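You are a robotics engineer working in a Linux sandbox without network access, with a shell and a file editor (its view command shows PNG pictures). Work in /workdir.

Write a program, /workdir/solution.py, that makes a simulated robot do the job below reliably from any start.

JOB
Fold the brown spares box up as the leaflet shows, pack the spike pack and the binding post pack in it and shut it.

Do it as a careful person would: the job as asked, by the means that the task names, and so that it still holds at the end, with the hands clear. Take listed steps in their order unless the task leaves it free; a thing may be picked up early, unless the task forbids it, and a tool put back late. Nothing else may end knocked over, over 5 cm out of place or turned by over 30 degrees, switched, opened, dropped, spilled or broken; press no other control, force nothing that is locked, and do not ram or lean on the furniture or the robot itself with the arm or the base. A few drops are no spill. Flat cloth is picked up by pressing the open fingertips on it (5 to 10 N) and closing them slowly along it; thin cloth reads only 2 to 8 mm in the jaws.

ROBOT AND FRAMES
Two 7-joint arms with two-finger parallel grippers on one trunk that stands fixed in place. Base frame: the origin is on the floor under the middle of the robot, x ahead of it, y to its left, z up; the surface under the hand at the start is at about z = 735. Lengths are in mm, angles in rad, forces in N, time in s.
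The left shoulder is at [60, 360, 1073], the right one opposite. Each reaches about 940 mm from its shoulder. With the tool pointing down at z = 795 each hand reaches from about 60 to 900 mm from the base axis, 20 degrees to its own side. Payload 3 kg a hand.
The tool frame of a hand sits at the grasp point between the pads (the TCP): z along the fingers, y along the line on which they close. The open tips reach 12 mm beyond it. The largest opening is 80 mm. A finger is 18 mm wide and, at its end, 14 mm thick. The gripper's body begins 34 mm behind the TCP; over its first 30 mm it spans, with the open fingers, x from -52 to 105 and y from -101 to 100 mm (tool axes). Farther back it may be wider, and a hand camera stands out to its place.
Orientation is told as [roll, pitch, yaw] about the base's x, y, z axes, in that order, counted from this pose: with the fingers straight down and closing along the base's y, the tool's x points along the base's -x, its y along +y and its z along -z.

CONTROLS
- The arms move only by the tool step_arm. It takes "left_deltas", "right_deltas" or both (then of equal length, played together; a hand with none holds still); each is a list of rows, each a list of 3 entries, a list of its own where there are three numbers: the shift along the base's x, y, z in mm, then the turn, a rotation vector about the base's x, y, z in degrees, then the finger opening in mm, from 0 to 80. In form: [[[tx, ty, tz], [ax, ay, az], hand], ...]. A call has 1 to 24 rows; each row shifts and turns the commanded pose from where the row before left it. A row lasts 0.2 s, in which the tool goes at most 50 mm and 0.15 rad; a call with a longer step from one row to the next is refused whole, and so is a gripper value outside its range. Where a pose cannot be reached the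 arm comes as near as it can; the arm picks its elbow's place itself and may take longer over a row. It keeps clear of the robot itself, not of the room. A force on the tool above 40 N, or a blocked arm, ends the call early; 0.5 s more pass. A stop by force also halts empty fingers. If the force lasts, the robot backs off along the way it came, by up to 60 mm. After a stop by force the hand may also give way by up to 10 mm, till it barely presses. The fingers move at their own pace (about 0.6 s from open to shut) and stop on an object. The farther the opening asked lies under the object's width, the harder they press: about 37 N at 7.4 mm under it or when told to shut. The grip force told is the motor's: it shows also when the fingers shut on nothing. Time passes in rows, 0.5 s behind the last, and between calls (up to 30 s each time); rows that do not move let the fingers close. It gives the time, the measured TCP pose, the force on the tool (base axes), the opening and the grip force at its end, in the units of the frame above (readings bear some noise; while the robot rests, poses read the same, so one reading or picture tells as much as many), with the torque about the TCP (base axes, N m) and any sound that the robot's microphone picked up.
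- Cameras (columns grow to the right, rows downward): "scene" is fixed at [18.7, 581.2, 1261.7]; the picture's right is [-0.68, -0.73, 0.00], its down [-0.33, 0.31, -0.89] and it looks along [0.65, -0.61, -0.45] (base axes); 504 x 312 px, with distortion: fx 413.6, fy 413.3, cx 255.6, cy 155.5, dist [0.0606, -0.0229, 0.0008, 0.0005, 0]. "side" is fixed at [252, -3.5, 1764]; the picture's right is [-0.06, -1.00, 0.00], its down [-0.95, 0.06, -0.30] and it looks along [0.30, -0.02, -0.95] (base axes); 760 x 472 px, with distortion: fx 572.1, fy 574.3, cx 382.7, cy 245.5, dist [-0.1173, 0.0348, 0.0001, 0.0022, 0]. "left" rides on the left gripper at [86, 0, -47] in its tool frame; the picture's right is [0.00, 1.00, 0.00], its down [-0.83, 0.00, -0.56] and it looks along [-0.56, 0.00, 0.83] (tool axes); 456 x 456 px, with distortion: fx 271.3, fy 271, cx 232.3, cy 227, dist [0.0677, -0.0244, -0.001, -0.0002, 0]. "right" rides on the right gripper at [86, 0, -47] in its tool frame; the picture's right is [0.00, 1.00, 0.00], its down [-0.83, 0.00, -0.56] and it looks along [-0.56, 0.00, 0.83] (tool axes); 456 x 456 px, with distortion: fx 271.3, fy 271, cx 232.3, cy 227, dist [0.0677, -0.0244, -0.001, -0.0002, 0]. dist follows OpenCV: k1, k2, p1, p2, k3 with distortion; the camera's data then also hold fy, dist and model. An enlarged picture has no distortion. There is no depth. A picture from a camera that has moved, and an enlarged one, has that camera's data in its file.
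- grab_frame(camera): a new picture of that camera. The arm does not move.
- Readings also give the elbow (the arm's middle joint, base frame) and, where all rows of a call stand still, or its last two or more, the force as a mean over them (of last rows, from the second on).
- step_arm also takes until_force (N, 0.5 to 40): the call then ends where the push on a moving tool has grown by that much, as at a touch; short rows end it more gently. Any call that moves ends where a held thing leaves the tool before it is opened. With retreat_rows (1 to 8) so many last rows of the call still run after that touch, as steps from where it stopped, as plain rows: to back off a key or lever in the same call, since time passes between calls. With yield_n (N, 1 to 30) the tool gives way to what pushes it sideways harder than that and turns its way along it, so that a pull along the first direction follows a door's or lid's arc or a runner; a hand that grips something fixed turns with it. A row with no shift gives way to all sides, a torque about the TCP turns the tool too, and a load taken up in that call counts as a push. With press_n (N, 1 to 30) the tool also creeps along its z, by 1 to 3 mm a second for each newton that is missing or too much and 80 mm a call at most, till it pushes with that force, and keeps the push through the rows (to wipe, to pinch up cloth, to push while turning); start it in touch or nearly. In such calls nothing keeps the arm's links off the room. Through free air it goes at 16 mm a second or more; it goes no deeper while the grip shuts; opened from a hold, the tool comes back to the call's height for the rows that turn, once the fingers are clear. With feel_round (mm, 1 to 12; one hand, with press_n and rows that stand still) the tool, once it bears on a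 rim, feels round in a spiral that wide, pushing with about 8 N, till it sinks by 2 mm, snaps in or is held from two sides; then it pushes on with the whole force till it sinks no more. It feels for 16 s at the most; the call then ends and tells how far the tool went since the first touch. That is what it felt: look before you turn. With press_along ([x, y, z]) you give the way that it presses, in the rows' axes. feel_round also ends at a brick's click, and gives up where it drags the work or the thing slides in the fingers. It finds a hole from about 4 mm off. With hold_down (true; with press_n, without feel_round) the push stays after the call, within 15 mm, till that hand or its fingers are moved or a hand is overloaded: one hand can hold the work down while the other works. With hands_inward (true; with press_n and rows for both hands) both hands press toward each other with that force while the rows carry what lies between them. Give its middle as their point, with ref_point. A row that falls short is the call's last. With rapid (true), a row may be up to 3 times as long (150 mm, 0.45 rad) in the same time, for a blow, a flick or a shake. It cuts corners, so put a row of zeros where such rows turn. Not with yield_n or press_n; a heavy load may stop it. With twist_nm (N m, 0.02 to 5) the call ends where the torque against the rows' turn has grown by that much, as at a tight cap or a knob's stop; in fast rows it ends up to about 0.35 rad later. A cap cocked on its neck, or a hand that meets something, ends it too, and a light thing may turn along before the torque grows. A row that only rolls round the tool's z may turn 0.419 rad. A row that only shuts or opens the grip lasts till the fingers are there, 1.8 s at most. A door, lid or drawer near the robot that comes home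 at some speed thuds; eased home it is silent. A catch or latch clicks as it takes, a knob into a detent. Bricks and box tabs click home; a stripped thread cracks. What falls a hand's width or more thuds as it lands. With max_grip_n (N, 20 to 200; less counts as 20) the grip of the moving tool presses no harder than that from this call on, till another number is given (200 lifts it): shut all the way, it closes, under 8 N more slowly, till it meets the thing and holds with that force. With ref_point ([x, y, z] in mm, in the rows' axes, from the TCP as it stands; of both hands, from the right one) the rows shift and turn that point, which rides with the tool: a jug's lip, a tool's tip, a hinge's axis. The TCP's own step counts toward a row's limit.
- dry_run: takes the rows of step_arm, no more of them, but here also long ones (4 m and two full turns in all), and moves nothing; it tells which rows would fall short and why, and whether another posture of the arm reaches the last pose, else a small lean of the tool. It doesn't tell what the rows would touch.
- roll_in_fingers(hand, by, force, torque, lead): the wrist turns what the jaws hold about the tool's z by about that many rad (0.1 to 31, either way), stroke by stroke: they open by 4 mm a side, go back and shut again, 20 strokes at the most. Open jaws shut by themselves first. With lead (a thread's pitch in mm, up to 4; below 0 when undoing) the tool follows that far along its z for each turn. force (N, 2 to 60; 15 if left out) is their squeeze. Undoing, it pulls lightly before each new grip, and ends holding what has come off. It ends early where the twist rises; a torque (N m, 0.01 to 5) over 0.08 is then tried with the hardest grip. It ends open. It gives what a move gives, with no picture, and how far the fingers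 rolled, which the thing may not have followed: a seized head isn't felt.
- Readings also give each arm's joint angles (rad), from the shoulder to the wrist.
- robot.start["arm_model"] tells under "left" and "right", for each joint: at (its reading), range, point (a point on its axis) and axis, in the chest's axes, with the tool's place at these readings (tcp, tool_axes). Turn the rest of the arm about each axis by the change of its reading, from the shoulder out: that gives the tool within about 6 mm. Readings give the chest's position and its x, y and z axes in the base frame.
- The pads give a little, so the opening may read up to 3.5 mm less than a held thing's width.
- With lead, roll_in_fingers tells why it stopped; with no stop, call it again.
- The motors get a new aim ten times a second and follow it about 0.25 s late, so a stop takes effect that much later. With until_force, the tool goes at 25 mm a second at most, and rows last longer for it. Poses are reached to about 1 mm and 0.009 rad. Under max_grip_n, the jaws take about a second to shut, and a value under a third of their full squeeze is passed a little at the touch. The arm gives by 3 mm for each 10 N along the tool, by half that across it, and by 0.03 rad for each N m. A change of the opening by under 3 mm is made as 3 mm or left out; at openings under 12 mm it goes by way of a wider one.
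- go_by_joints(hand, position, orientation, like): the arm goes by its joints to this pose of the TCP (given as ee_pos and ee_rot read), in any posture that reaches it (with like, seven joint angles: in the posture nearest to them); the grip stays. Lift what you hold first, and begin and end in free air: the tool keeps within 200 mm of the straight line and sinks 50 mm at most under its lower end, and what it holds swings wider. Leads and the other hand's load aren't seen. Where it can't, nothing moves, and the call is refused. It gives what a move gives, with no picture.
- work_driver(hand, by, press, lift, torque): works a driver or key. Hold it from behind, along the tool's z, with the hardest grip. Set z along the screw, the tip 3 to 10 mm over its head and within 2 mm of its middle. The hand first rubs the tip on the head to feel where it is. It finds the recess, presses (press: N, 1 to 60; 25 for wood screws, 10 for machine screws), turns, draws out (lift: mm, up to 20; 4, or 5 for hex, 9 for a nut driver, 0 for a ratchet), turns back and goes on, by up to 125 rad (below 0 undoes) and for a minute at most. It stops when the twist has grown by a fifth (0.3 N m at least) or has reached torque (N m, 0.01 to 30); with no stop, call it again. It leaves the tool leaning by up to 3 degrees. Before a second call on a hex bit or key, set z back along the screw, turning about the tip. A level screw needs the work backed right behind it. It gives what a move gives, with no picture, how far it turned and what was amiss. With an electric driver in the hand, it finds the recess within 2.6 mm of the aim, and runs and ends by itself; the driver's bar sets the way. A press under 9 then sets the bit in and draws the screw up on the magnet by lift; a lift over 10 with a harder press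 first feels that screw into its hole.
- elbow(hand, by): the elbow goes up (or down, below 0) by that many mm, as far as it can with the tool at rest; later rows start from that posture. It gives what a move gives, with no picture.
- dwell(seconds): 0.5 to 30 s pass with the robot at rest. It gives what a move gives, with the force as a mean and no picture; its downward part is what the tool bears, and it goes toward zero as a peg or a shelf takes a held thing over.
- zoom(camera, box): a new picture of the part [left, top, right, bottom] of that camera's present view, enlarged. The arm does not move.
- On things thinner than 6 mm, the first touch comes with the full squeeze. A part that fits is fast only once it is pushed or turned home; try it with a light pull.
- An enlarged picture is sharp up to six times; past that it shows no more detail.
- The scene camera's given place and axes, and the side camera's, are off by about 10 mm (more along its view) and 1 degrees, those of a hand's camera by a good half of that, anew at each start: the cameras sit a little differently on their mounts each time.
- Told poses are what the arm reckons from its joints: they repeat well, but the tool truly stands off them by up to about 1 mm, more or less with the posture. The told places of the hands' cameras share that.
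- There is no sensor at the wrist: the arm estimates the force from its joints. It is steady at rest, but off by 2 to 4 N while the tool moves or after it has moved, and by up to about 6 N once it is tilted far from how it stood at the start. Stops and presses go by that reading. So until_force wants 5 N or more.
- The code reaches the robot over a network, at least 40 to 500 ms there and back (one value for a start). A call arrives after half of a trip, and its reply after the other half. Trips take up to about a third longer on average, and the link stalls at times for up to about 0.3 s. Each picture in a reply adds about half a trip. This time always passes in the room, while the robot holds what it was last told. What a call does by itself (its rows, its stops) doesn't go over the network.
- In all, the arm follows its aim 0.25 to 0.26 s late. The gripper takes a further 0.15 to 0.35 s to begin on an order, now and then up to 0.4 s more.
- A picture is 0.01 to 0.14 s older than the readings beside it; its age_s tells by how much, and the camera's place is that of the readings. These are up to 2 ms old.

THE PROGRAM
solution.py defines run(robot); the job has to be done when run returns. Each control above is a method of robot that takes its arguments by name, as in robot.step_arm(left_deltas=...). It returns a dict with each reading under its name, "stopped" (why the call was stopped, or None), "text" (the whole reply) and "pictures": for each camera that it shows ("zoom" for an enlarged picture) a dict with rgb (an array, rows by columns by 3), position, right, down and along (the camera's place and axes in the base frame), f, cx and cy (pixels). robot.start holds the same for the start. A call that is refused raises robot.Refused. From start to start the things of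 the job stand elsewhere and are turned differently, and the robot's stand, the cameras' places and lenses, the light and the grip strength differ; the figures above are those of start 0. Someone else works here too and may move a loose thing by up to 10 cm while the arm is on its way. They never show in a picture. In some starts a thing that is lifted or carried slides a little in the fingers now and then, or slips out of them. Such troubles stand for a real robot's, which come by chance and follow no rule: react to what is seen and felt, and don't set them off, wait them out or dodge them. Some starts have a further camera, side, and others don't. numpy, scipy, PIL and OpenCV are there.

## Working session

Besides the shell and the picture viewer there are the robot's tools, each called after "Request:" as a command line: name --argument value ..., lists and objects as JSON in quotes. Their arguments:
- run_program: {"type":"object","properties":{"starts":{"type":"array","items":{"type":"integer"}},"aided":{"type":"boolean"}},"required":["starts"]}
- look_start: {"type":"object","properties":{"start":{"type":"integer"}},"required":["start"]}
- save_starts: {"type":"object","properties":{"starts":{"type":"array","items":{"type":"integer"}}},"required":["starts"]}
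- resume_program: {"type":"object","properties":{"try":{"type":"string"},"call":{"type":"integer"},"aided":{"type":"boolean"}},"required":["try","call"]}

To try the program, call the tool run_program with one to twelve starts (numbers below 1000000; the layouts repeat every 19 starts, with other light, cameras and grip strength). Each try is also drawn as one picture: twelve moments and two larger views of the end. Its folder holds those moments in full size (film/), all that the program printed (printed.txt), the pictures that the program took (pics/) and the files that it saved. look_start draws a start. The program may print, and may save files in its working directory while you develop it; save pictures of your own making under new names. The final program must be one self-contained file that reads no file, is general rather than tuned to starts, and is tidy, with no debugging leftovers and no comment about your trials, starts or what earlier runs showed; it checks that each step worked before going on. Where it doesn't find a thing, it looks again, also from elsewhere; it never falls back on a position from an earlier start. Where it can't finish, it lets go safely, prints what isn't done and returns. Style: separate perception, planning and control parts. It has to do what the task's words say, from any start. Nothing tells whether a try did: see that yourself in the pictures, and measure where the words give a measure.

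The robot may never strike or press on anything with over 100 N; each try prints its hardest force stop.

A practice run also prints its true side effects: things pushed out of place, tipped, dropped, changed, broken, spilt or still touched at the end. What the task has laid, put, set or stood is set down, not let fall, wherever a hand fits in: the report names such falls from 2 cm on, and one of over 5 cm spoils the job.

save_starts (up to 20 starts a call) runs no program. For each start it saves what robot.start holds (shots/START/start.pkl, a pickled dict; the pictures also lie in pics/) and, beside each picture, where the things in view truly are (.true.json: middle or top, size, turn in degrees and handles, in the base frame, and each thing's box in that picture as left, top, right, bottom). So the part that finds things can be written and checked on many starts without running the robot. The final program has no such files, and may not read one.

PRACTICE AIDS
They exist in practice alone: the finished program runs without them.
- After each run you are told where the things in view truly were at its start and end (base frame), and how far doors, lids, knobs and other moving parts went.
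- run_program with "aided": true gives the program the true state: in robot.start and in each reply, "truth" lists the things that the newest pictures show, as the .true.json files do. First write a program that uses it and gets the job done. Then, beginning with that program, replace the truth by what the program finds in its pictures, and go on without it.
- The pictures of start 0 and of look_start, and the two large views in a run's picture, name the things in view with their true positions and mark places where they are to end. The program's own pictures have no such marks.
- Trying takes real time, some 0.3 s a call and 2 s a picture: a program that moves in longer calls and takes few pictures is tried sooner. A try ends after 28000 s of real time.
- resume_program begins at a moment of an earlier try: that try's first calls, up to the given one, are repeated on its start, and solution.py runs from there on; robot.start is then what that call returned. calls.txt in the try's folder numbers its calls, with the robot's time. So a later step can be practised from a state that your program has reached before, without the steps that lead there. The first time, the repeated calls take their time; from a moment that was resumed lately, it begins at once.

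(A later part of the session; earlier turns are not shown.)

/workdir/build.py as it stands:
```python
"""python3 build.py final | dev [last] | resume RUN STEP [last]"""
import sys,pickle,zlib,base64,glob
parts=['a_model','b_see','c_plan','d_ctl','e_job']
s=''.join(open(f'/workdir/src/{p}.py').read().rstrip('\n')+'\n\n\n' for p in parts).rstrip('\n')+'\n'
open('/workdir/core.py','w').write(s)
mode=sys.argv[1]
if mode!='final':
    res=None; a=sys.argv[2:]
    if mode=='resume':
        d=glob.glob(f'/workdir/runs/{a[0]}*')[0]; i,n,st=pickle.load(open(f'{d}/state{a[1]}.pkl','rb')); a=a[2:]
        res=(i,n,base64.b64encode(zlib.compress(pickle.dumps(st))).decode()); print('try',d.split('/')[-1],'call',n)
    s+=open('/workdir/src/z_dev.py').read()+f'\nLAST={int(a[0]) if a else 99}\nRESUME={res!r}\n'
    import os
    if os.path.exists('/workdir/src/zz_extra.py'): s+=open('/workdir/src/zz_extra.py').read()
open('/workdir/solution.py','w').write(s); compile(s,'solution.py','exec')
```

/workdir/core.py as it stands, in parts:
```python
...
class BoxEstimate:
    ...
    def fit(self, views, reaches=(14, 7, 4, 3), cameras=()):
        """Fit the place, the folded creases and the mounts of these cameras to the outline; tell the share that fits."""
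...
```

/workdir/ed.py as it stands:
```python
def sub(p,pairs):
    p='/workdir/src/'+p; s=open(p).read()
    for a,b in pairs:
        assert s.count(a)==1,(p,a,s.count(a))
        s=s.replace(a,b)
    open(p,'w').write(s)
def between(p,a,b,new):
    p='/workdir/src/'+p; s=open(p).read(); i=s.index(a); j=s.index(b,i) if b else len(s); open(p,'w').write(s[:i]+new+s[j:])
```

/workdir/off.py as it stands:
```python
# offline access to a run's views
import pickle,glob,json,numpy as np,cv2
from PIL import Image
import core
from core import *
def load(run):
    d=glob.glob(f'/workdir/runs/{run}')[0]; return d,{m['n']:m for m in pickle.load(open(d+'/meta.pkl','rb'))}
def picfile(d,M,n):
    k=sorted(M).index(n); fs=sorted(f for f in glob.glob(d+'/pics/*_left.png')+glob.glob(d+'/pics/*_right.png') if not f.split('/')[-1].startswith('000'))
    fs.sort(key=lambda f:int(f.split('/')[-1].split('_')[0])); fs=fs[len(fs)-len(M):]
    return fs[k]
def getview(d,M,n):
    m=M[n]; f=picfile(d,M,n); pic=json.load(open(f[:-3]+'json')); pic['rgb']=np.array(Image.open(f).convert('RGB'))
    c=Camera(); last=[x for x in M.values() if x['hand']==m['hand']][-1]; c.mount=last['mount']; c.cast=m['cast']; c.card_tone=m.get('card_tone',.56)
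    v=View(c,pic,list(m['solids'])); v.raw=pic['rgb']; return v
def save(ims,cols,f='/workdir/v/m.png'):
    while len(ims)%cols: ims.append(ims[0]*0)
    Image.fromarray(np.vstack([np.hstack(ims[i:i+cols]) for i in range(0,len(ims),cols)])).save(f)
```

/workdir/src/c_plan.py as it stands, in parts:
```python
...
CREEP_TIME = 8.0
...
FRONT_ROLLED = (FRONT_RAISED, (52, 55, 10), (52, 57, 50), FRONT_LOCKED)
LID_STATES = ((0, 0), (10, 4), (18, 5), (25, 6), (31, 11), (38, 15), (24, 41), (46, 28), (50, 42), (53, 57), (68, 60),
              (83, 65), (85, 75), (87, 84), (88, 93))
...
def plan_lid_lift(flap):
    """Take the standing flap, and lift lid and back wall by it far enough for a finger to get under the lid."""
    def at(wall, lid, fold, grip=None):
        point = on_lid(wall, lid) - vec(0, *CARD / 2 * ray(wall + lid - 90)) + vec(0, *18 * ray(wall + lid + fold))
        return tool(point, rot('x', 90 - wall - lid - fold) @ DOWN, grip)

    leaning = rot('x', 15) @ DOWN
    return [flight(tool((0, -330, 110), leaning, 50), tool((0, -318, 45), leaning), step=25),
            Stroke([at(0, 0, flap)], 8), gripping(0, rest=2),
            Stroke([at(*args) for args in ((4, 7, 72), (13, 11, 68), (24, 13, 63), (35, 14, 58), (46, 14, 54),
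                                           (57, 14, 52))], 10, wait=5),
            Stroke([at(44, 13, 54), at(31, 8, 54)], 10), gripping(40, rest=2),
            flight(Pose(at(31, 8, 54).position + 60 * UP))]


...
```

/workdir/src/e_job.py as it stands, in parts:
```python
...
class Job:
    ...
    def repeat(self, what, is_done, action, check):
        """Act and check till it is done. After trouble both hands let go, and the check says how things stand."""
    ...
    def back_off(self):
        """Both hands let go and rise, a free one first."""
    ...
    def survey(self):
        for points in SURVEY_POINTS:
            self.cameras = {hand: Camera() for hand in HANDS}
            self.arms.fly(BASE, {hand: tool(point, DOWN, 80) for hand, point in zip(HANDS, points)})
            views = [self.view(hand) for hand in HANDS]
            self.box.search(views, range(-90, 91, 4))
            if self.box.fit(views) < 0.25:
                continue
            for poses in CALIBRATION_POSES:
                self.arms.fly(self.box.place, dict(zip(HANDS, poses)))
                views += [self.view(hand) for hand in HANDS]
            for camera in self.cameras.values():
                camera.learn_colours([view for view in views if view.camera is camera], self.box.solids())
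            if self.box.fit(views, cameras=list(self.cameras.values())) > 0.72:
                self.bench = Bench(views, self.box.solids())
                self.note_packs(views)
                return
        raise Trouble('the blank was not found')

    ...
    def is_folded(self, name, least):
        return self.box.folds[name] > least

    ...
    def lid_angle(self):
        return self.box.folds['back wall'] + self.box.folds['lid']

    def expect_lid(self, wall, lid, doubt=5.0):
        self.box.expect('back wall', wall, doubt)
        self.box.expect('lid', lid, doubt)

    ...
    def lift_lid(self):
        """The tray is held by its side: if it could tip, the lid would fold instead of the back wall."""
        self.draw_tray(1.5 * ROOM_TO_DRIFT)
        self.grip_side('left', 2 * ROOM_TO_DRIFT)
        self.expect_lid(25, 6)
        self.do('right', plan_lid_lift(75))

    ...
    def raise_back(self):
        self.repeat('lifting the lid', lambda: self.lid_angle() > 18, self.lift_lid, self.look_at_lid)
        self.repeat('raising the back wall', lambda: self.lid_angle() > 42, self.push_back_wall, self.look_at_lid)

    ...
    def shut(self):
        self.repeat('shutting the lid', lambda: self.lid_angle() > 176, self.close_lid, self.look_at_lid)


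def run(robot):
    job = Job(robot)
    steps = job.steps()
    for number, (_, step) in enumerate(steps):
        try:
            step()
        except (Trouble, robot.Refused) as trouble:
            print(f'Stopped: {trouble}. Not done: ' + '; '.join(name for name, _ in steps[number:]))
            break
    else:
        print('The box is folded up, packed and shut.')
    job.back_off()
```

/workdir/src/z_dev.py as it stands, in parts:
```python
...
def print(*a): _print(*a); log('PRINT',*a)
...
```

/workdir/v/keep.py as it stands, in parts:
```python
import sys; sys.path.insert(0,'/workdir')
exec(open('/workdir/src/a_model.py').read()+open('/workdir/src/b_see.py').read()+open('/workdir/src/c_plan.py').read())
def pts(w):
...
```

```bash
cd /workdir && python3 - <<'E'
from ed import *
sub('c_plan.py',[("(57, 14, 52))], 10, wait=5)","(57, 14, 52))], 10, wait=CREEP_TIME)"),("((0, 0), (10, 4), (18, 5), (25, 6), (31, 11),","((0, 0), (10, 0), (17, 0), (24, 0), (31, 8),")])
sub('e_job.py',[("self.expect_lid(25, 6)","self.expect_lid(24, 0)")])
E
grep -n "====" runs/074_start37/log.txt | sed -n 5,6p; awk '/==== 4/,/==== 5/' runs/074_start37/log.txt | sed -E 's/ (FS|NS|FF|NF|FB|NB)[=~]-?[0-9]+//g' | cut -c1-130 | sed -n 22,112p
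```

```text
156:==== 4 roll the front wall over and lock its tabs call 148
266:==== 5 crease the flap call 255
    [169] 380s L(-1,159,3.3) F-0,1,-0 w72 g0 | | box 590 -180 4.0
    [170] 385s L(8,106,91.0) F-0,1,1 w72 g0 | | box 590 -179 4.2
    [171] 390s L(24,33,87.1) F-1,1,-0 w72 g0 | | box 590 -179 4.3
    [172] 393s L(24,14,63.2) F0,0,1 w72 g0 | | box 590 -179 4.3
    [173] 399s L(23,14,62.7) F-0,1,1 w72 g0 R(-91,-54,27.6) F1,-2,8 w3 g25 | | box 590 -179 4.2
    [174] 402s L(23,108,74.9) F-1,-0,0 w72 g0 | | box 590 -179 4.2
    [175] 404s L(24,189,124.5) F-0,-0,0 w50 g0 | | box 590 -179 4.2
  [176] LOOK l at 590 -178 4.3 err -0.7 1.6 0.1 q 0.97 0.96 FS86/86 NS88/90 FF86/85 NF86/84 FB86/90 NB85/88 FW1/-0 WT1/1 IW-2/-1
    [177] 407s L(-0,142,170.2) F0,-0,-1 w80 g0 | | box 590 -179 4.2
  [178] LOOK l at 591 -178 4.3 err 1.0 1.7 0.1 q 0.96 0.96 FS86/86 NS90/90 FF86/85 NF86/84 FB86/90 NB85/88 FW1/-0 WT1/1 IW-2/-1
    [179] 411s L(0,171,119.9) F0,0,2 w66 g0 | | box 590 -179 4.2
  [180] LOOK l at 590 -178 4.3 err -0.0 1.4 0.1 q 0.92 FS86/86 NS90/90 FF86/85 NF86/84 FB86/90 NB85/88 FW1/-0 WT4/1 IW-3/-1
    [181] 413s L(0,167,9.6) F-1,0,1 w66 g0 | | box 590 -179 4.2
    [182] 415s L(-1,161,2.2) F-0,2,2 w66 g0 | | box 590 -179 4.1
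    [183] 416s L(-1,161,2.0) F-4,11,21 w66 g0 | | box 590 -180 4.1
    [184] 423s L(-1,161,1.8) F-4,11,19 w66 g12 | | box 590 -180 4.1
    [185] 427s L(-1,161,17.3) F-1,12,12 w55 g0 | | box 590 -183 3.6
    [186] 430s L(0,168,24.0) F-1,0,-0 w58 g0 | | box 590 -180 4.1
    [187] 431s L(-0,168,24.0) F-1,1,-1 w80 g0 | | box 590 -179 4.2
    [188] 433s L(-0,166,20.5) F-0,0,-0 w72 g0 | | box 590 -179 4.2
    [189] 435s L(0,159,3.3) F-0,2,1 w72 g0 | | box 590 -179 4.2
    [190] 440s L(9,105,90.6) F1,0,-0 w72 g0 | | box 590 -179 4.2
    [191] 445s L(25,33,86.8) F0,1,0 w72 g0 | | box 590 -179 4.2
    [192] 447s L(26,14,62.8) F-0,0,1 w72 g0 | | box 590 -179 4.2
    [193] 454s L(26,14,63.0) F-1,0,1 w72 g0 R(-91,-53,26.6) F1,-1,4 w3 g25 | | box 590 -179 4.2
    [194] 457s L(25,109,75.1) F-2,-1,0 w72 g0 | | box 590 -179 4.2
    [195] 458s L(24,189,124.5) F-1,0,0 w50 g0 | | box 590 -179 4.2
  [196] LOOK l at 589 -178 4.2 err -0.5 1.7 0.1 q 0.99 1.00 FS86/86 NS90/90 FF86/85 NF86/84 FB86/90 NB85/88 FW2/-0 WT1/1 IW-3/-0
    [197] 462s L(1,142,171.0) F-0,1,-1 w80 g0 | | box 590 -179 4.2
  [198] LOOK l at 591 -177 4.3 err 0.8 1.9 0.1 q 0.95 0.96 FS86/86 NS90/90 FF86/85 NF86/84 FB86/90 NB85/88 FW1/-0 WT2/1 IW-2/-0
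    [199] 466s L(0,172,120.1) F-1,-0,1 w66 g0 | | box 590 -179 4.2
  [200] LOOK l at 590 -178 4.3 err 0.1 1.6 0.1 q 0.93 FS86/86 NS90/90 FF86/85 NF86/84 FB86/90 NB85/88 FW1/-0 WT4/1 IW-4/-0
    [201] 468s L(1,167,9.6) F1,-0,-0 w66 g0 | | box 590 -179 4.2
    [202] 469s L(-1,162,1.9) F0,4,3 w66 g0 | | box 590 -179 4.2
    [203] 471s L(-1,161,1.6) F-2,11,19 w65 g0 | | box 590 -180 4.0
    [204] 473s L(-1,161,1.6) F-2,11,19 w64 g7 | | box 590 -180 4.0
    [205] 477s L(-1,157,18.7) F0,10,16 w61 g9 | WT=17 IW=18 | box 590 -180 3.9
    [206] 479s L(0,169,24.3) F-1,1,-1 w57 g0 | WT=3 IW=4 | box 589 -179 4.2
    [207] 481s L(0,169,24.0) F-1,1,0 w80 g0 | WT=3 IW=4 | box 589 -179 4.2
    [208] 482s L(-1,167,21.4) F-0,0,-1 w72 g0 | WT=3 IW=4 | box 589 -179 4.2
    [209] 485s L(1,159,3.0) F-0,3,1 w69 g0 | WT=3 IW=4 | box 589 -179 4.1
    [210] 490s L(4,109,89.9) F-0,3,0 w70 g1 | FW=43 WT=16 IW=13 | box 592 -183 2.7
    [211] 495s L(21,38,85.9) F-1,4,2 w70 g1 | FW=90 WT=14 IW=11 | box 593 -183 2.1
    [212] 497s L(22,19,64.0) F-2,-0,6 w69 g0 | FW=90 WT=60 IW=17 | box 593 -184 1.8
    [213] 504s L(22,18,63.6) F-2,-0,6 w69 g0 R(-92,-54,25.9) F0,-4,5 w3 g25 | FW=90 WT=61 IW=16 | box 593 -183 1.8
    [214] 507s L(24,110,73.5) F-0,-0,-0 w69 g0 | FW=51 WT=34 IW=6 | box 590 -180 3.8
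    [215] 508s L(26,189,123.5) F-1,0,-0 w50 g0 | FW=50 WT=32 IW=5 | box 589 -179 4.2
  [216] LOOK l at 589 -175 4.2 err -0.4 3.6 -0.0 q 1.00 1.00 FS86/86 NS90/90 FF86/85 NF86/87 FB86/90 NB85/88 FW52/50 WT29/32 IW5/5
    [217] 510s L(24,190,71.8) F-1,1,1 w50 g0 | FW=50 WT=32 IW=5 | box 589 -179 4.2
    [218] 516s L(24,87,61.7) F0,0,6 w50 g0 | FW=90 WT=67 IW=14 | box 589 -179 4.2
    [219] 517s L(24,86,55.0) F-1,2,6 w50 g0 | FW=90 WT=77 IW=14 | box 589 -179 4.2
    [220] 519s L(24,76,48.1) F-1,1,6 w32 g0 | FW=90 WT=92 IW=14 | box 589 -179 4.2
    [221] 520s L(25,75,41.4) F-2,2,9 w32 g0 | FW=91 WT=98 IW=21 | box 589 -179 4.2
    [222] 522s L(24,74,38.6) F0,1,7 w37 g0 | FW=90 WT=98 IW=22 | box 589 -179 4.2
    [223] 524s L(24,73,29.5) F1,1,6 w40 g0 | FW=90 WT=98 IW=33 | box 589 -179 4.2
    [224] 525s L(25,74,22.3) F-0,-1,5 w36 g1 | FW=90 WT=98 IW=44 | box 589 -178 4.4
    [225] 527s L(25,76,17.7) F0,-1,4 w30 g1 | FW=90 WT=98 IW=54 | box 589 -178 4.7
    [226] 528s L(25,76,16.4) F-3,-5,2 w24 g7 | FW=90 WT=97 IW=61 | box 588 -176 5.2
    [227] 530s L(25,78,16.5) F-2,-5,2 w22 g18 | FW=89 WT=95 IW=66 | box 588 -176 5.2
    [228] 531s L(25,78,16.5) F-3,-8,1 w22 g17 | FW=89 WT=93 IW=68 | box 587 -175 5.6
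    [229] 533s L(25,78,16.5) F-3,-7,1 w22 g17 | FW=89 WT=92 IW=69 | box 588 -175 5.6
    [230] 534s L(26,78,15.9) F0,-2,0 w25 g2 | FW=89 WT=91 IW=68 | box 588 -176 5.3
    [231] 536s L(26,78,15.5) F-1,-1,2 w25 g0 | FW=89 WT=93 IW=67 | box 588 -176 5.3
    [232] 538s L(27,78,15.8) F-0,-0,3 w21 g17 | FW=90 WT=82 IW=82 | box 588 -177 5.1
    [233] 540s L(26,81,17.0) F1,-1,0 w13 g20 | FW=89 WT=72 IW=101 | box 588 -177 4.9
    [234] 542s L(26,83,16.3) F-1,-3,1 w17 g2 | FW=89 WT=72 IW=101 | box 588 -177 4.9
    [235] 543s L(26,83,15.7) F-0,-3,2 w17 g1 | FW=89 WT=72 IW=101 | box 588 -177 5.0
    [236] 545s L(26,84,16.0) F-0,-0,4 w9 g21 | FW=90 WT=70 IW=110 | box 588 -177 5.0
    [237] 547s L(26,83,15.8) F0,-5,-1 w10 g23 | FW=90 WT=70 IW=110 | box 587 -175 5.6
    [238] 549s L(26,83,15.8) F-1,-3,2 w9 g20 | FW=90 WT=75 IW=105 | box 588 -175 5.5
    [239] 551s L(25,84,15.6) F-1,-4,-0 w9 g21 | FW=90 WT=79 IW=102 | box 588 -176 5.1
    [240] 553s L(26,84,15.3) F-3,-1,8 w9 g21 | FW=90 WT=79 IW=102 | box 588 -176 5.1
    [241] 555s L(26,83,15.0) F-5,1,13 w9 g21 | FW=90 WT=79 IW=101 | box 588 -176 5.1
    [242] 556s L(26,83,14.9) F-6,2,18 w9 g21 | FW=90 WT=80 IW=101 | box 588 -176 5.0
    !! heard: click, click
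    [243] 558s L(26,83,14.8) F-7,3,22 w9 g21 | FW=90 WT=80 IW=101 | box 588 -176 5.0
    [244] 560s L(27,83,13.0) F-8,5,25 w9 g21 | FW=90 WT=80 IW=101 | box 588 -176 5.0
    [245] 562s L(24,87,13.6) F-0,1,0 w33 g0 | FW=90 WT=80 IW=99 | box 589 -178 4.4
    [246] 564s L(24,88,74.6) F0,-1,-0 w33 g0 | FW=90 WT=80 IW=99 | box 589 -179 4.2
    [247] 565s L(-1,86,63.0) F-0,1,0 w1 g0 | FW=90 WT=80 IW=99 | box 589 -179 4.2
    [248] 568s L(-1,85,54.1) F-3,2,24 w0 g20 | FW=90 WT=83 IW=96 | box 589 -179 4.2
    [249] 571s L(-0,86,54.5) F0,0,1 w24 g0 | FW=90 WT=83 IW=96 | box 589 -179 4.1
    [250] 572s L(-1,86,89.6) F0,-1,-1 w24 g0 | FW=90 WT=83 IW=96 | box 589 -179 4.1
    [251] 573s L(-0,86,111.2) F-0,1,0 w24 g0 | FW=90 WT=83 IW=96 | box 589 -179 4.1
    [252] 576s L(-1,143,169.4) F-0,0,-1 w80 g0 | FW=90 WT=83 IW=96 | box 589 -179 4.1
  [253] LOOK l at 590 -178 4.3 err 0.5 1.2 0.3 q 0.91 0.91 FS88/90 NS90/90 FF86/90 NF86/90 FB86/90 NB85/88 FW90/90 WT88/83 IW92/96
    [254] 579s R(-91,-53,26.4) F0,-2,-0 w27 g0 | FW=90 WT=83 IW=96 | box 589 -179 4.1
    [255] 580s R(-92,-53,90.9) F2,-1,-2 w27 g0 | FW=90 WT=83 IW=96 | box 589 -179 4.1
  [255] end of step at 590 -178 4.3 err 0.5 1.1 0.3 q  
==== 5 crease the flap call 255
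```

```bash
cd /workdir && cat fb.py; python3 fb.py 074 2>&1 | cut -c1-190
```

```text
import sys,re,glob
# first bends: force and pose when squeezed, at the top, box slide, rest angle
for d in sorted(glob.glob(f'/workdir/runs/{sys.argv[1]}*'),key=lambda p:int(p.split('start')[-1])):
    L=[l for l in open(d+'/log.txt') if '| box' in l]
    R=[]
    for l in L:
        m=re.match(r'\s*\[(\d+)\] \d+s ([LR])\((\S+?),(\S+?),(\S+?)\) F(\S+?),(\S+?),(\S+?) w(\d+) g(\d+) \|(.*)\| box (\S+) (\S+) (\S+)',l)
        if m: R.append((int(m[1]),m[2],*map(float,m.groups()[2:10]),dict((k,int(v)) for k,v in re.findall(r'(\w+)[=~](-?\d+)',m[11])),*map(float,m.groups()[11:])))
    out=[]
    for i in range(2,len(R)-2):
        a,b,c,e=R[i-1],R[i],R[i+1],R[i+2]
        if b[4]<6 and a[4]<6 and 50<b[8]<70 and c[4]>9 and b[7]>5 and a[7]>5:
            k={(True,False):'FS',(False,False):'NS',(True,True):'FWG',(False,True):'NWG'}[(b[2]>0,b[3]<-100)] if abs(b[2])>50 else ('FL' if b[3]<0 else 'IW')
            ax=5 if abs(b[2])>50 else 6
            sl=((c[11]-a[11])**2+(c[12]-a[12])**2)**.5
            out.append(f'{k:3s}[{b[0]}] z{b[4]:.1f} H{abs(b[ax]):.0f} N{b[7]:.0f} g{b[9]:.0f} > H{abs(c[ax]):.0f} N{c[7]:.0f} g{c[9]:.0f} top{c[10].get(k,0)} rest{e[10].get(k,0)} slide{sl:.0f}')
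    print(d.split('/')[-1]); print('\n'.join('   '+o for o in out))
074_start11
   FS [53] z2.3 H9 N18 g16 > H14 N15 g8 top41 rest17 slide1
   NS [74] z1.8 H8 N16 g12 > H10 N15 g7 top40 rest16 slide1
   IW [162] z1.8 H13 N17 g14 > H13 N16 g8 top20 rest5 slide1
   FL [231] z2.0 H11 N15 g13 > H10 N14 g7 top33 rest12 slide3
   NWG[259] z1.9 H5 N14 g12 > H8 N13 g6 top34 rest13 slide0
   FWG[280] z2.3 H12 N15 g13 > H8 N14 g0 top0 rest0 slide0
   FWG[295] z2.2 H13 N15 g13 > H15 N14 g8 top36 rest14 slide0
074_start19
   FS [36] z2.3 H5 N17 g13 > H10 N15 g7 top40 rest16 slide1
   NS [57] z1.9 H12 N19 g14 > H13 N17 g8 top40 rest16 slide1
   IW [147] z1.9 H11 N20 g14 > H11 N18 g8 top20 rest4 slide0
   FL [212] z1.9 H7 N17 g13 > H8 N13 g6 top34 rest13 slide1
   NWG[240] z1.7 H9 N17 g12 > H13 N14 g8 top34 rest13 slide0
   FWG[261] z2.1 H3 N16 g12 > H5 N12 g0 top6 rest6 slide1
074_start23
   FS [38] z2.4 H10 N18 g17 > H14 N16 g6 top40 rest16 slide1
   NS [59] z2.1 H8 N14 g10 > H6 N9 g0 top6 rest6 slide2
   IW [150] z1.7 H11 N17 g13 > H10 N16 g9 top19 rest4 slide2
   FL [219] z2.1 H11 N16 g12 > H14 N14 g6 top34 rest12 slide1
   NWG[246] z2.1 H8 N14 g12 > H5 N7 g0 top6 rest6 slide0
   FWG[267] z2.0 H6 N16 g13 > H9 N16 g6 top34 rest13 slide0
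074_start25

074_start35
   FS [36] z1.9 H9 N19 g13 > H12 N13 g0 top10 rest10 slide5
   NS [57] z1.8 H7 N15 g12 > H7 N12 g5 top39 rest16 slide2
   IW [147] z1.7 H11 N16 g13 > H10 N15 g7 top19 rest4 slide0
   FL [208] z1.7 H8 N16 g12 > H13 N15 g9 top34 rest13 slide1
   NWG[236] z1.9 H7 N16 g12 > H9 N16 g9 top35 rest13 slide1
   FWG[257] z2.1 H8 N16 g15 > H5 N11 g0 top0 rest0 slide0
   FWG[272] z1.7 H10 N15 g15 > H12 N13 g7 top36 rest14 slide0
074_start36
   FS [70] z1.8 H9 N15 g13 > H11 N10 g0 top5 rest5 slide4
   FS [84] z1.7 H8 N13 g10 > H11 N13 g6 top48 rest22 slide0
   NS [105] z1.5 H9 N11 g9 > H4 N8 g0 top11 rest11 slide1
   IW [194] z1.8 H6 N18 g9 > H6 N16 g8 top19 rest4 slide0
   FL [260] z1.4 H10 N16 g12 > H11 N13 g8 top34 rest13 slide2
   NWG[287] z1.5 H8 N13 g10 > H10 N11 g7 top35 rest13 slide0
   FWG[308] z1.6 H7 N16 g12 > H9 N10 g0 top7 rest7 slide0
074_start37
   FS [54] z1.7 H7 N17 g10 > H12 N12 g4 top38 rest15 slide3
   NS [75] z1.7 H8 N15 g12 > H7 N12 g0 top10 rest10 slide7
   IW [164] z1.9 H9 N16 g10 > H12 N12 g0 top0 rest0 slide3
   IW [184] z1.8 H11 N19 g12 > H12 N12 g0 top0 rest0 slide3
   IW [204] z1.6 H11 N19 g7 > H10 N16 g9 top18 rest4 slide0
   FL [273] z2.0 H11 N15 g12 > H15 N12 g0 top9 rest9 slide3
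   NWG[301] z1.8 H8 N14 g12 > H12 N14 g4 top32 rest12 slide1
   FWG[322] z1.7 H6 N17 g10 > H8 N14 g7 top36 rest14 slide0
```

```bash
cd /workdir && nproc; grep -h "PRINT" runs/06[7-9]*/log.txt runs/07*/log.txt | cut -c1-150 | sort | uniq -c | sort -rn | grep -v DONE | head -30; echo; grep -h '!!' runs/06[7-9]*/log.txt runs/07*/log.txt | sed -E 's/[0-9]+(\.[0-9]+)?/N/g' | cut -c1-170 | sort | uniq -c | sort -rn | head; cat surv.py | head -40
```

```text
2
      5 PRINT shutting the lid: stopped in row 6 (left hand): the force on the tool changed by as much as was asked; the commanded pose now lies on the row's 
      3 PRINT FAILED in 9 shut the lid: shutting the lid: no success in 6 tries
      2 PRINT folding the far side: stopped in row 11 (left hand): the force on the tool passed its limit at 40 N (the readings are from after the stop); the 
      2 PRINT FAILED in 6 crease the wings: creasing the near wing: no success in 6 tries
      1 PRINT shutting the lid: stopped in row 9 (right hand): the force on the tool passed its limit at 44 N (the readings are from after the stop); the comm
      1 PRINT shutting the lid: stopped in row 9 (right hand): the force on the tool passed its limit at 41 N (the readings are from after the stop); the comm
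      1 PRINT shutting the lid: stopped in row 9 (right hand): the force on the tool passed its limit at 40 N (the readings are from after the stop); the comm
      1 PRINT shutting the lid: stopped in row 8 (left hand): the force on the tool passed its limit at 40 N (the readings are from after the stop); the comma
      1 PRINT shutting the lid: stopped in row 3 (left hand): the force on the tool passed its limit at 40 N (the readings are from after the stop); the comma
      1 PRINT shutting the lid: stopped in row 19 (right hand): the force on the tool passed its limit at 40 N (the readings are from after the stop); the com
      1 PRINT laying out: the binding post pack is not in the fingers
      1 PRINT folding the far side: stopped in row 14 (left hand): the force on the tool passed its limit at 40 N (the readings are from after the stop); the 
      1 PRINT creasing the near wing: stopped in row 2 (left hand): the force on the tool passed its limit at 48 N (the readings are from after the stop) (for
      1 PRINT creasing the near wing: stopped in row 12 (left hand): the force on the tool passed its limit at 40 N (the readings are from after the stop); th
      1 PRINT creasing the far wing: stopped in row 5 (right hand): the arm was blocked; the commanded pose is now the measured one
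      1 PRINT FAILED in 7 raise the back wall: end
      1 PRINT FAILED in 0 find the blank: the blank was not found

     21     !! heard: click, click
     19     !! stopped in row N (left hand): the force on the tool changed by as much as was asked; the commanded pose now lies on the row's line, as far along as the tool got
      6     !! stopped in row N (left hand): the force on the tool passed its limit at N N (the readings are from after the stop); the commanded pose is now the measured one
      6     !! left hand out of reach, approached as far as the arm can: row N (row N: the arm would meet the other arm; short by N mm and N rad)
      4     !! stopped in row N (right hand): the force on the tool passed its limit at N N (the readings are from after the stop); the commanded pose is now the measured one
      3     !! stopped in row N (left hand): the held thing left the tool; the commanded pose is now the measured one
      3     !! right hand out of reach, approached as far as the arm can: row N
      1     !! stopped in row N (right hand): the arm was blocked; the commanded pose is now the measured one
      1     !! stopped in row N (left hand): the force on the tool passed its limit at N N (the readings are from after the stop) (forearm on the other arm); the commanded pose i
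import sys,re; sys.path.insert(0,'/workdir')
from off import *
from multiprocessing import Pool
def one(d):
    d,M=load(d.split('/')[-1]); ns=sorted(M)
    if ns[4]!=8: ns=ns[2:] if d.endswith('25') else ns
    if d.endswith('_start25') and '074' in d: ns=sorted(M)[2:]
    cams={h:Camera() for h in HANDS}; V=[]
    for n in ns[:8]:
        f=picfile(d,M,n); pic=json.load(open(f[:-3]+'json')); pic['rgb']=np.array(Image.open(f).convert('RGB')); V.append(View(cams[M[n]['hand']],pic,list(M[n]['solids'])))
    c0=[c.cast[1] for c in cams.values()]
    b=BoxEstimate(); b.search(V[:2],range(-90,91,4)); q0=b.fit(V[:2])
    for c in cams.values(): c.learn_colours([v for v in V if v.camera is c],b.solids())
    q=b.fit(V,cameras=list(cams.values())); t=M[ns[7]]['true']; be=Bench(V,b.solids())
    m=re.search(r'edge (\S+)',open(d+'/log.txt').read())
    return f"{d.split('/')[-1]:12s} q0 {q0:.2f} q {q:.2f} err {b.place.x-t[0]:.1f} {b.place.y-t[1]:.1f} {b.place.yaw-t[2]:.1f} edge {be.edge} {m and m[1]} cast "+' '.join(f'{a:+.2f}>{c.cast[1]:+.2f} card {c.card_tone:.2f}' for a,c in zip(c0,cams.values()))
seen={}
for d in sorted(glob.glob('/workdir/runs/0[6789]*_start*'),reverse=True):
    try: _,M=load(d.split('/')[-1])
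    except Exception: continue
    ns=sorted(M)
    if ns and ns[0]<=3 and 'solids' in M[ns[0]]: seen.setdefault(int(d.split('start')[-1]),d)
cv2.setNumThreads(1)
with Pool(4) as p: print('\n'.join(p.map(one,[seen[k] for k in sorted(seen)])))
```

```bash
cd /workdir && python3 - <<'E'
from ed import *
sub('e_job.py',[("            if self.box.fit(views) < 0.25:\n","            if self.box.fit(views, (24, 14, 7, 4)) < 0.15:\n"),
 ("        self.repeat('raising the back wall', lambda: self.lid_angle() > 42, self.push_back_wall, self.look_at_lid)",
  "        self.repeat('raising the back wall', lambda: self.lid_angle() > 42 and self.is_folded('back wall', 28),\n                    self.push_back_wall, self.look_at_lid)"),
 ("        print('The box is folded up, packed and shut.')\n    job.back_off()","        print('The box is folded up, packed and shut.')\n    with suppress(Trouble, robot.Refused):\n        job.back_off()")])
E
sed -i 's/q0=b.fit(V\[:2\])/q0=b.fit(V[:2],(24,14,7,4))/' surv.py; python3 build.py dev && python3 surv.py | cut -c1-75
```

```text
066_start0   q0 0.49 q 0.95 err 0.3 1.6 0.0 edge 422.0 422.0 cast +0.03>+0.
068_start1   q0 0.66 q 0.85 err 0.6 1.5 0.1 edge 518.0 518.0 cast -0.05>-0.
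069_start2   q0 0.26 q 0.87 err -0.0 -0.2 -0.2 edge 370.0 370.0 cast +0.06>
067_start3   q0 0.75 q 0.94 err -0.3 0.7 0.0 edge 366.0 366.0 cast +0.05>+0
066_start4   q0 0.62 q 0.90 err -0.3 1.1 -0.2 edge 322.0 322.0 cast +0.05>+
067_start5   q0 0.76 q 0.93 err 1.0 -0.3 -0.0 edge 322.0 322.0 cast +0.09>+
069_start6   q0 0.37 q 0.92 err 0.8 -0.5 -0.1 edge 470.0 470.0 cast +0.01>+
070_start7   q0 0.81 q 0.88 err -0.6 -0.4 0.1 edge 370.0 370.0 cast +0.00>+
068_start8   q0 0.46 q 0.92 err 0.2 -0.4 -0.1 edge 418.0 418.0 cast +0.00>+
068_start9   q0 0.79 q 0.92 err -0.4 1.3 0.1 edge 370.0 370.0 cast +0.02>+0
068_start10  q0 0.29 q 0.94 err 0.9 -0.0 -0.1 edge 370.0 370.0 cast -0.08>-
074_start11  q0 0.66 q 0.87 err -0.6 0.2 0.0 edge 470.0 470.0 cast +0.04>+0
070_start12  q0 0.71 q 0.91 err -0.5 0.9 -0.0 edge 470.0 470.0 cast -0.08>-
070_start13  q0 0.39 q 0.88 err -1.3 -0.2 -0.1 edge 466.0 466.0 cast -0.17>
070_start14  q0 0.40 q 0.94 err 0.1 0.2 -0.1 edge 418.0 418.0 cast +0.06>+0
070_start15  q0 0.60 q 0.94 err 0.2 -0.5 -0.1 edge 322.0 322.0 cast +0.01>+
074_start19  q0 0.40 q 0.94 err 0.9 -0.3 -0.1 edge 422.0 422.0 cast -0.04>-
074_start23  q0 0.78 q 0.88 err -0.2 1.8 0.1 edge 318.0 318.0 cast +0.02>+0
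074_start25  q0 0.29 q 0.91 err 0.4 0.9 -0.0 edge 470.0 None cast +0.02>+0.
074_start35  q0 0.29 q 0.96 err -0.1 0.0 -0.1 edge 370.0 370.0 cast -0.11>-
074_start36  q0 0.55 q 0.90 err -0.6 1.5 0.0 edge 370.0 370.0 cast -0.12>-0
074_start37  q0 0.65 q 0.95 err 1.0 2.0 0.1 edge 470.0 470.0 cast -0.06>-0.
```

Request:
run_program --starts '[25,114,115,116,117,119,122,123,124,126,127,129]' --aided true

```text
start 25: the program ran to its end; ended at 888 s after 409 calls; force stops 1, the hardest at 40 N; side effects: none; picture: runs/077_start25/film.png
truly, at the start (base frame, mm): brown spares box middle [590.0, -136.0, 736.0], turned 179.0 degrees; spike pack middle [610.0, 122.0, 746.0], turned -73.0 degrees; brown spares box inside top [590.0, -137.0, 738.0], turned 179.0 degrees; binding post pack middle [762.0, 206.0, 746.0], turned 168.0 degrees; brown spares box right side middle [472.0, -134.0, 736.0], turned to -0.0 degrees (shut 90.0, open 0.0); brown spares box right back ear middle [471.0, -246.0, 736.0], turned to 0.0 degrees (shut 90.0, open 0.0); oak diffuser block middle [630.0, 445.0, 760.0], turned -85.0 degrees; brown spares box back wall middle [588.0, -248.0, 736.0], turned to -0.0 degrees (shut 90.0, open 0.0); brown spares box right front ear middle [474.0, -21.0, 736.0], turned to -0.0 degrees (shut 90.0, open 0.0); brown spares box right lid wing middle [479.0, -356.0, 736.0], turned to 0.0 degrees (shut 90.0, open 0.0); cherry diffuser block middle [755.0, 445.0, 775.0], turned -86.0 degrees; oak diffuser block middle [630.0, 525.0, 780.0], turned -90.0 degrees; brown spares box lid middle [586.0, -355.0, 736.0], turned to 0.0 degrees (shut 90.0, open 0.0); brown spares box front wall middle [591.0, -23.0, 736.0], turned to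 -0.0 degrees (shut 90.0, open 0.0); brown spares box wall top middle [592.0, 6.0, 736.0], turned to -0.0 degrees (shut 90.0, open 0.0); brown spares box left side middle [707.0, -137.0, 736.0], turned to 0.0 degrees (shut 90.0, open 0.0)
truly, at the end (base frame, mm): brown spares box middle [585.0, -62.0, 736.0], turned 179.0 degrees; spike pack middle [554.0, -97.0, 749.0], turned -91.0 degrees; brown spares box inside top [585.0, -64.0, 738.0], turned 179.0 degrees; binding post pack middle [617.0, -42.0, 749.0], turned 89.0 degrees; brown spares box right front ear middle [524.0, 22.0, 762.0], turned to 89.6 degrees (shut 90.0, open 0.0); brown spares box wall top middle [586.0, 22.0, 788.0], turned to 88.3 degrees (shut 90.0, open 0.0); brown spares box right side middle [493.0, -61.0, 762.0], turned to 90.2 degrees (shut 90.0, open 0.0); brown spares box right lid wing middle [499.0, -65.0, 764.0], turned to 94.8 degrees (shut 90.0, open 0.0); brown spares box front wall middle [586.0, 25.0, 762.0], turned to 89.4 degrees (shut 90.0, open 0.0); brown spares box inner wall middle [586.0, 18.0, 763.0], turned to 90.9 degrees (shut 90.0, open 0.0); brown spares box lid flap middle [586.0, 13.0, 760.0], turned to 85.1 degrees (shut 90.0, open 0.0); brown spares box lid middle [585.0, -69.0, 784.0], turned to 94.6 degrees (shut 90.0, open 0.0); brown spares box left front ear middle [648.0, 21.0, 762.0], turned to 89.6 degrees (shut 90.0, open 0.0); brown spares box right back ear middle [521.0, -145.0, 762.0], turned to 89.5 degrees (shut 90.0, open 0.0); brown spares box back wall middle [584.0, -150.0, 762.0], turned to 87.7 degrees (shut 90.0, open 0.0); brown spares box left lid wing middle [670.0, -68.0, 764.0], turned to 96.6 degrees (shut 90.0, open 0.0)
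truly, parts that move: brown spares box right side turns from 90 (shut) to 0 (open) degrees: -0 at the start, -0.1 to 160.5 on the way, 90.2 at the end; brown spares box right back ear turns from 90 (shut) to 0 (open) degrees: 0 at the start, -72.2 to 152 on the way, 89.5 at the end; brown spares box back wall turns from 90 (shut) to 0 (open) degrees: -0 at the start, -1.2 to 90.5 on the way, 87.7 at the end; brown spares box right front ear turns from 90 (shut) to 0 (open) degrees: -0 at the start, -71.8 to 143.3 on the way, 89.6 at the end; brown spares box right lid wing turns from 90 (shut) to 0 (open) degrees: 0 at the start, 0 to 165.4 on the way, 94.8 at the end; brown spares box lid turns from 90 (shut) to 0 (open) degrees: 0 at the start, -0.5 to 94.6 on the way, 94.6 at the end; brown spares box front wall turns from 90 (shut) to 0 (open) degrees: -0 at the start, -0.1 to 90.6 on the way, 89.4 at the end; brown spares box wall top turns from 90 (shut) to 0 (open) degrees: -0 at the start, -1.2 to 98.2 on the way, 88.3 at the end
folding the far side: stopped in row 15 (left hand): the force on the tool passed its limit at 40 N (the readings are from after the stop); the commanded pose is now the measured one
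DONE 882.3

start 114: the program ran to its end; ended at 799 s after 385 calls; force stops 0; side effects: none; picture: runs/077_start114/film.png
truly, at the start (base frame, mm): brown spares box middle [650.0, -81.0, 736.0], turned 177.0 degrees; spike pack middle [758.0, 241.0, 746.0], turned 121.0 degrees; brown spares box inside top [650.0, -83.0, 738.0], turned 177.0 degrees; binding post pack middle [526.0, 225.0, 746.0], turned 145.0 degrees; oak diffuser block middle [580.0, 545.0, 760.0], turned -85.0 degrees; brown spares box right back ear middle [526.0, -186.0, 736.0], turned to 0.0 degrees (shut 90.0, open 0.0); brown spares box right lid wing middle [530.0, -297.0, 736.0], turned to 0.0 degrees (shut 90.0, open 0.0); brown spares box inner wall middle [660.0, 88.0, 736.0], turned to -0.0 degrees (shut 90.0, open 0.0); brown spares box back wall middle [643.0, -193.0, 736.0], turned to -0.0 degrees (shut 90.0, open 0.0); cherry diffuser block middle [705.0, 545.0, 775.0], turned -86.0 degrees; brown spares box right side middle [533.0, -74.0, 736.0], turned to 0.0 degrees (shut 90.0, open 0.0); brown spares box lid middle [637.0, -300.0, 736.0], turned to 0.0 degrees (shut 90.0, open 0.0); brown spares box wall top middle [658.0, 60.0, 736.0], turned to -0.0 degrees (shut 90.0, open 0.0); brown spares box right front ear middle [540.0, 38.0, 736.0], turned to -0.0 degrees (shut 90.0, open 0.0); oak diffuser block middle [580.0, 625.0, 780.0], turned -90.0 degrees; brown spares box front wall middle [656.0, 31.0, 736.0], turned to -0.0 degrees (shut 90.0, open 0.0)
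truly, at the end (base frame, mm): brown spares box middle [597.0, -58.0, 736.0], turned 180.0 degrees; spike pack middle [567.0, -93.0, 749.0], turned 90.0 degrees; brown spares box inside top [597.0, -59.0, 738.0], turned 180.0 degrees; binding post pack middle [630.0, -37.0, 749.0], turned 90.0 degrees; brown spares box right front ear middle [536.0, 26.0, 762.0], turned to 89.6 degrees (shut 90.0, open 0.0); brown spares box wall top middle [598.0, 26.0, 788.0], turned to 90.1 degrees (shut 90.0, open 0.0); brown spares box right side middle [506.0, -57.0, 762.0], turned to 89.9 degrees (shut 90.0, open 0.0); brown spares box right lid wing middle [512.0, -62.0, 765.0], turned to 95.5 degrees (shut 90.0, open 0.0); brown spares box front wall middle [598.0, 29.0, 762.0], turned to 89.4 degrees (shut 90.0, open 0.0); brown spares box inner wall middle [598.0, 22.0, 762.0], turned to 89.1 degrees (shut 90.0, open 0.0); brown spares box lid flap middle [598.0, 17.0, 760.0], turned to 85.3 degrees (shut 90.0, open 0.0); brown spares box lid middle [597.0, -65.0, 784.0], turned to 94.5 degrees (shut 90.0, open 0.0); brown spares box left front ear middle [660.0, 25.0, 762.0], turned to 89.6 degrees (shut 90.0, open 0.0); brown spares box right back ear middle [534.0, -141.0, 762.0], turned to 89.5 degrees (shut 90.0, open 0.0); brown spares box back wall middle [597.0, -145.0, 762.0], turned to 87.7 degrees (shut 90.0, open 0.0); brown spares box left lid wing middle [684.0, -63.0, 764.0], turned to 90.0 degrees (shut 90.0, open 0.0)
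truly, parts that move: brown spares box right back ear turns from 90 (shut) to 0 (open) degrees: 0 at the start, -70.9 to 147.9 on the way, 89.5 at the end; brown spares box right lid wing turns from 90 (shut) to 0 (open) degrees: 0 at the start, 0 to 165.1 on the way, 95.5 at the end; brown spares box inner wall turns from 90 (shut) to 0 (open) degrees: -0 at the start, -0.4 to 110.9 on the way, 89.1 at the end; brown spares box back wall turns from 90 (shut) to 0 (open) degrees: -0 at the start, -1.4 to 90.5 on the way, 87.7 at the end; brown spares box right side turns from 90 (shut) to 0 (open) degrees: 0 at the start, 0 to 160.1 on the way, 89.9 at the end; brown spares box lid turns from 90 (shut) to 0 (open) degrees: 0 at the start, -0.7 to 94.5 on the way, 94.5 at the end; brown spares box wall top turns from 90 (shut) to 0 (open) degrees: -0 at the start, -1.5 to 98.1 on the way, 90.1 at the end; brown spares box right front ear turns from 90 (shut) to 0 (open) degrees: -0 at the start, -70.6 to 145.2 on the way, 89.6 at the end
DONE 793.4

start 115: the program ran to its end; ended at 923 s after 413 calls; force stops 0; side effects: none; picture: runs/077_start115/film.png
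truly, at the start (base frame, mm): brown spares box middle [686.0, -162.0, 736.0], turned 163.0 degrees; spike pack middle [844.0, 124.0, 746.0], turned -135.0 degrees; brown spares box inside top [685.0, -163.0, 738.0], turned 163.0 degrees; binding post pack middle [632.0, 113.0, 746.0], turned 3.0 degrees; brown spares box lid middle [620.0, -371.0, 736.0], turned to 0.0 degrees (shut 90.0, open 0.0); brown spares box back wall middle [652.0, -269.0, 736.0], turned to -0.0 degrees (shut 90.0, open 0.0); brown spares box right lid wing middle [517.0, -343.0, 736.0], turned to 0.0 degrees (shut 90.0, open 0.0); brown spares box right back ear middle [541.0, -234.0, 736.0], turned to 0.0 degrees (shut 90.0, open 0.0); brown spares box left lid wing middle [722.0, -406.0, 736.0], turned to 0.0 degrees (shut 90.0, open 0.0); brown spares box left back ear middle [764.0, -303.0, 736.0], turned to 0.0 degrees (shut 90.0, open 0.0); brown spares box lid flap middle [590.0, -469.0, 736.0], turned to 0.0 degrees (shut 90.0, open 0.0); brown spares box right side middle [574.0, -127.0, 736.0], turned to 0.0 degrees (shut 90.0, open 0.0); oak diffuser block middle [680.0, 395.0, 760.0], turned -85.0 degrees; brown spares box left side middle [797.0, -196.0, 736.0], turned to 0.0 degrees (shut 90.0, open 0.0); brown spares box right front ear middle [607.0, -20.0, 736.0], turned to -0.0 degrees (shut 90.0, open 0.0); oak diffuser block middle [680.0, 475.0, 780.0], turned -90.0 degrees
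truly, at the end (base frame, mm): brown spares box middle [640.0, -7.0, 736.0], turned 179.0 degrees; spike pack middle [608.0, -43.0, 749.0], turned 88.0 degrees; brown spares box inside top [640.0, -9.0, 738.0], turned 179.0 degrees; binding post pack middle [672.0, 11.0, 749.0], turned -91.0 degrees; brown spares box right front ear middle [579.0, 78.0, 762.0], turned to 89.6 degrees (shut 90.0, open 0.0); brown spares box wall top middle [642.0, 77.0, 788.0], turned to 87.4 degrees (shut 90.0, open 0.0); brown spares box right side middle [548.0, -5.0, 762.0], turned to 89.8 degrees (shut 90.0, open 0.0); brown spares box right lid wing middle [554.0, -10.0, 764.0], turned to 92.8 degrees (shut 90.0, open 0.0); brown spares box front wall middle [642.0, 80.0, 762.0], turned to 89.4 degrees (shut 90.0, open 0.0); brown spares box inner wall middle [642.0, 73.0, 763.0], turned to 91.8 degrees (shut 90.0, open 0.0); brown spares box lid flap middle [642.0, 68.0, 760.0], turned to 85.1 degrees (shut 90.0, open 0.0); brown spares box lid middle [640.0, -14.0, 784.0], turned to 94.6 degrees (shut 90.0, open 0.0); brown spares box left front ear middle [704.0, 75.0, 762.0], turned to 89.6 degrees (shut 90.0, open 0.0); brown spares box right back ear middle [575.0, -89.0, 762.0], turned to 89.5 degrees (shut 90.0, open 0.0); brown spares box back wall middle [638.0, -95.0, 762.0], turned to 87.7 degrees (shut 90.0, open 0.0); brown spares box left lid wing middle [724.0, -13.0, 764.0], turned to 98.0 degrees (shut 90.0, open 0.0)
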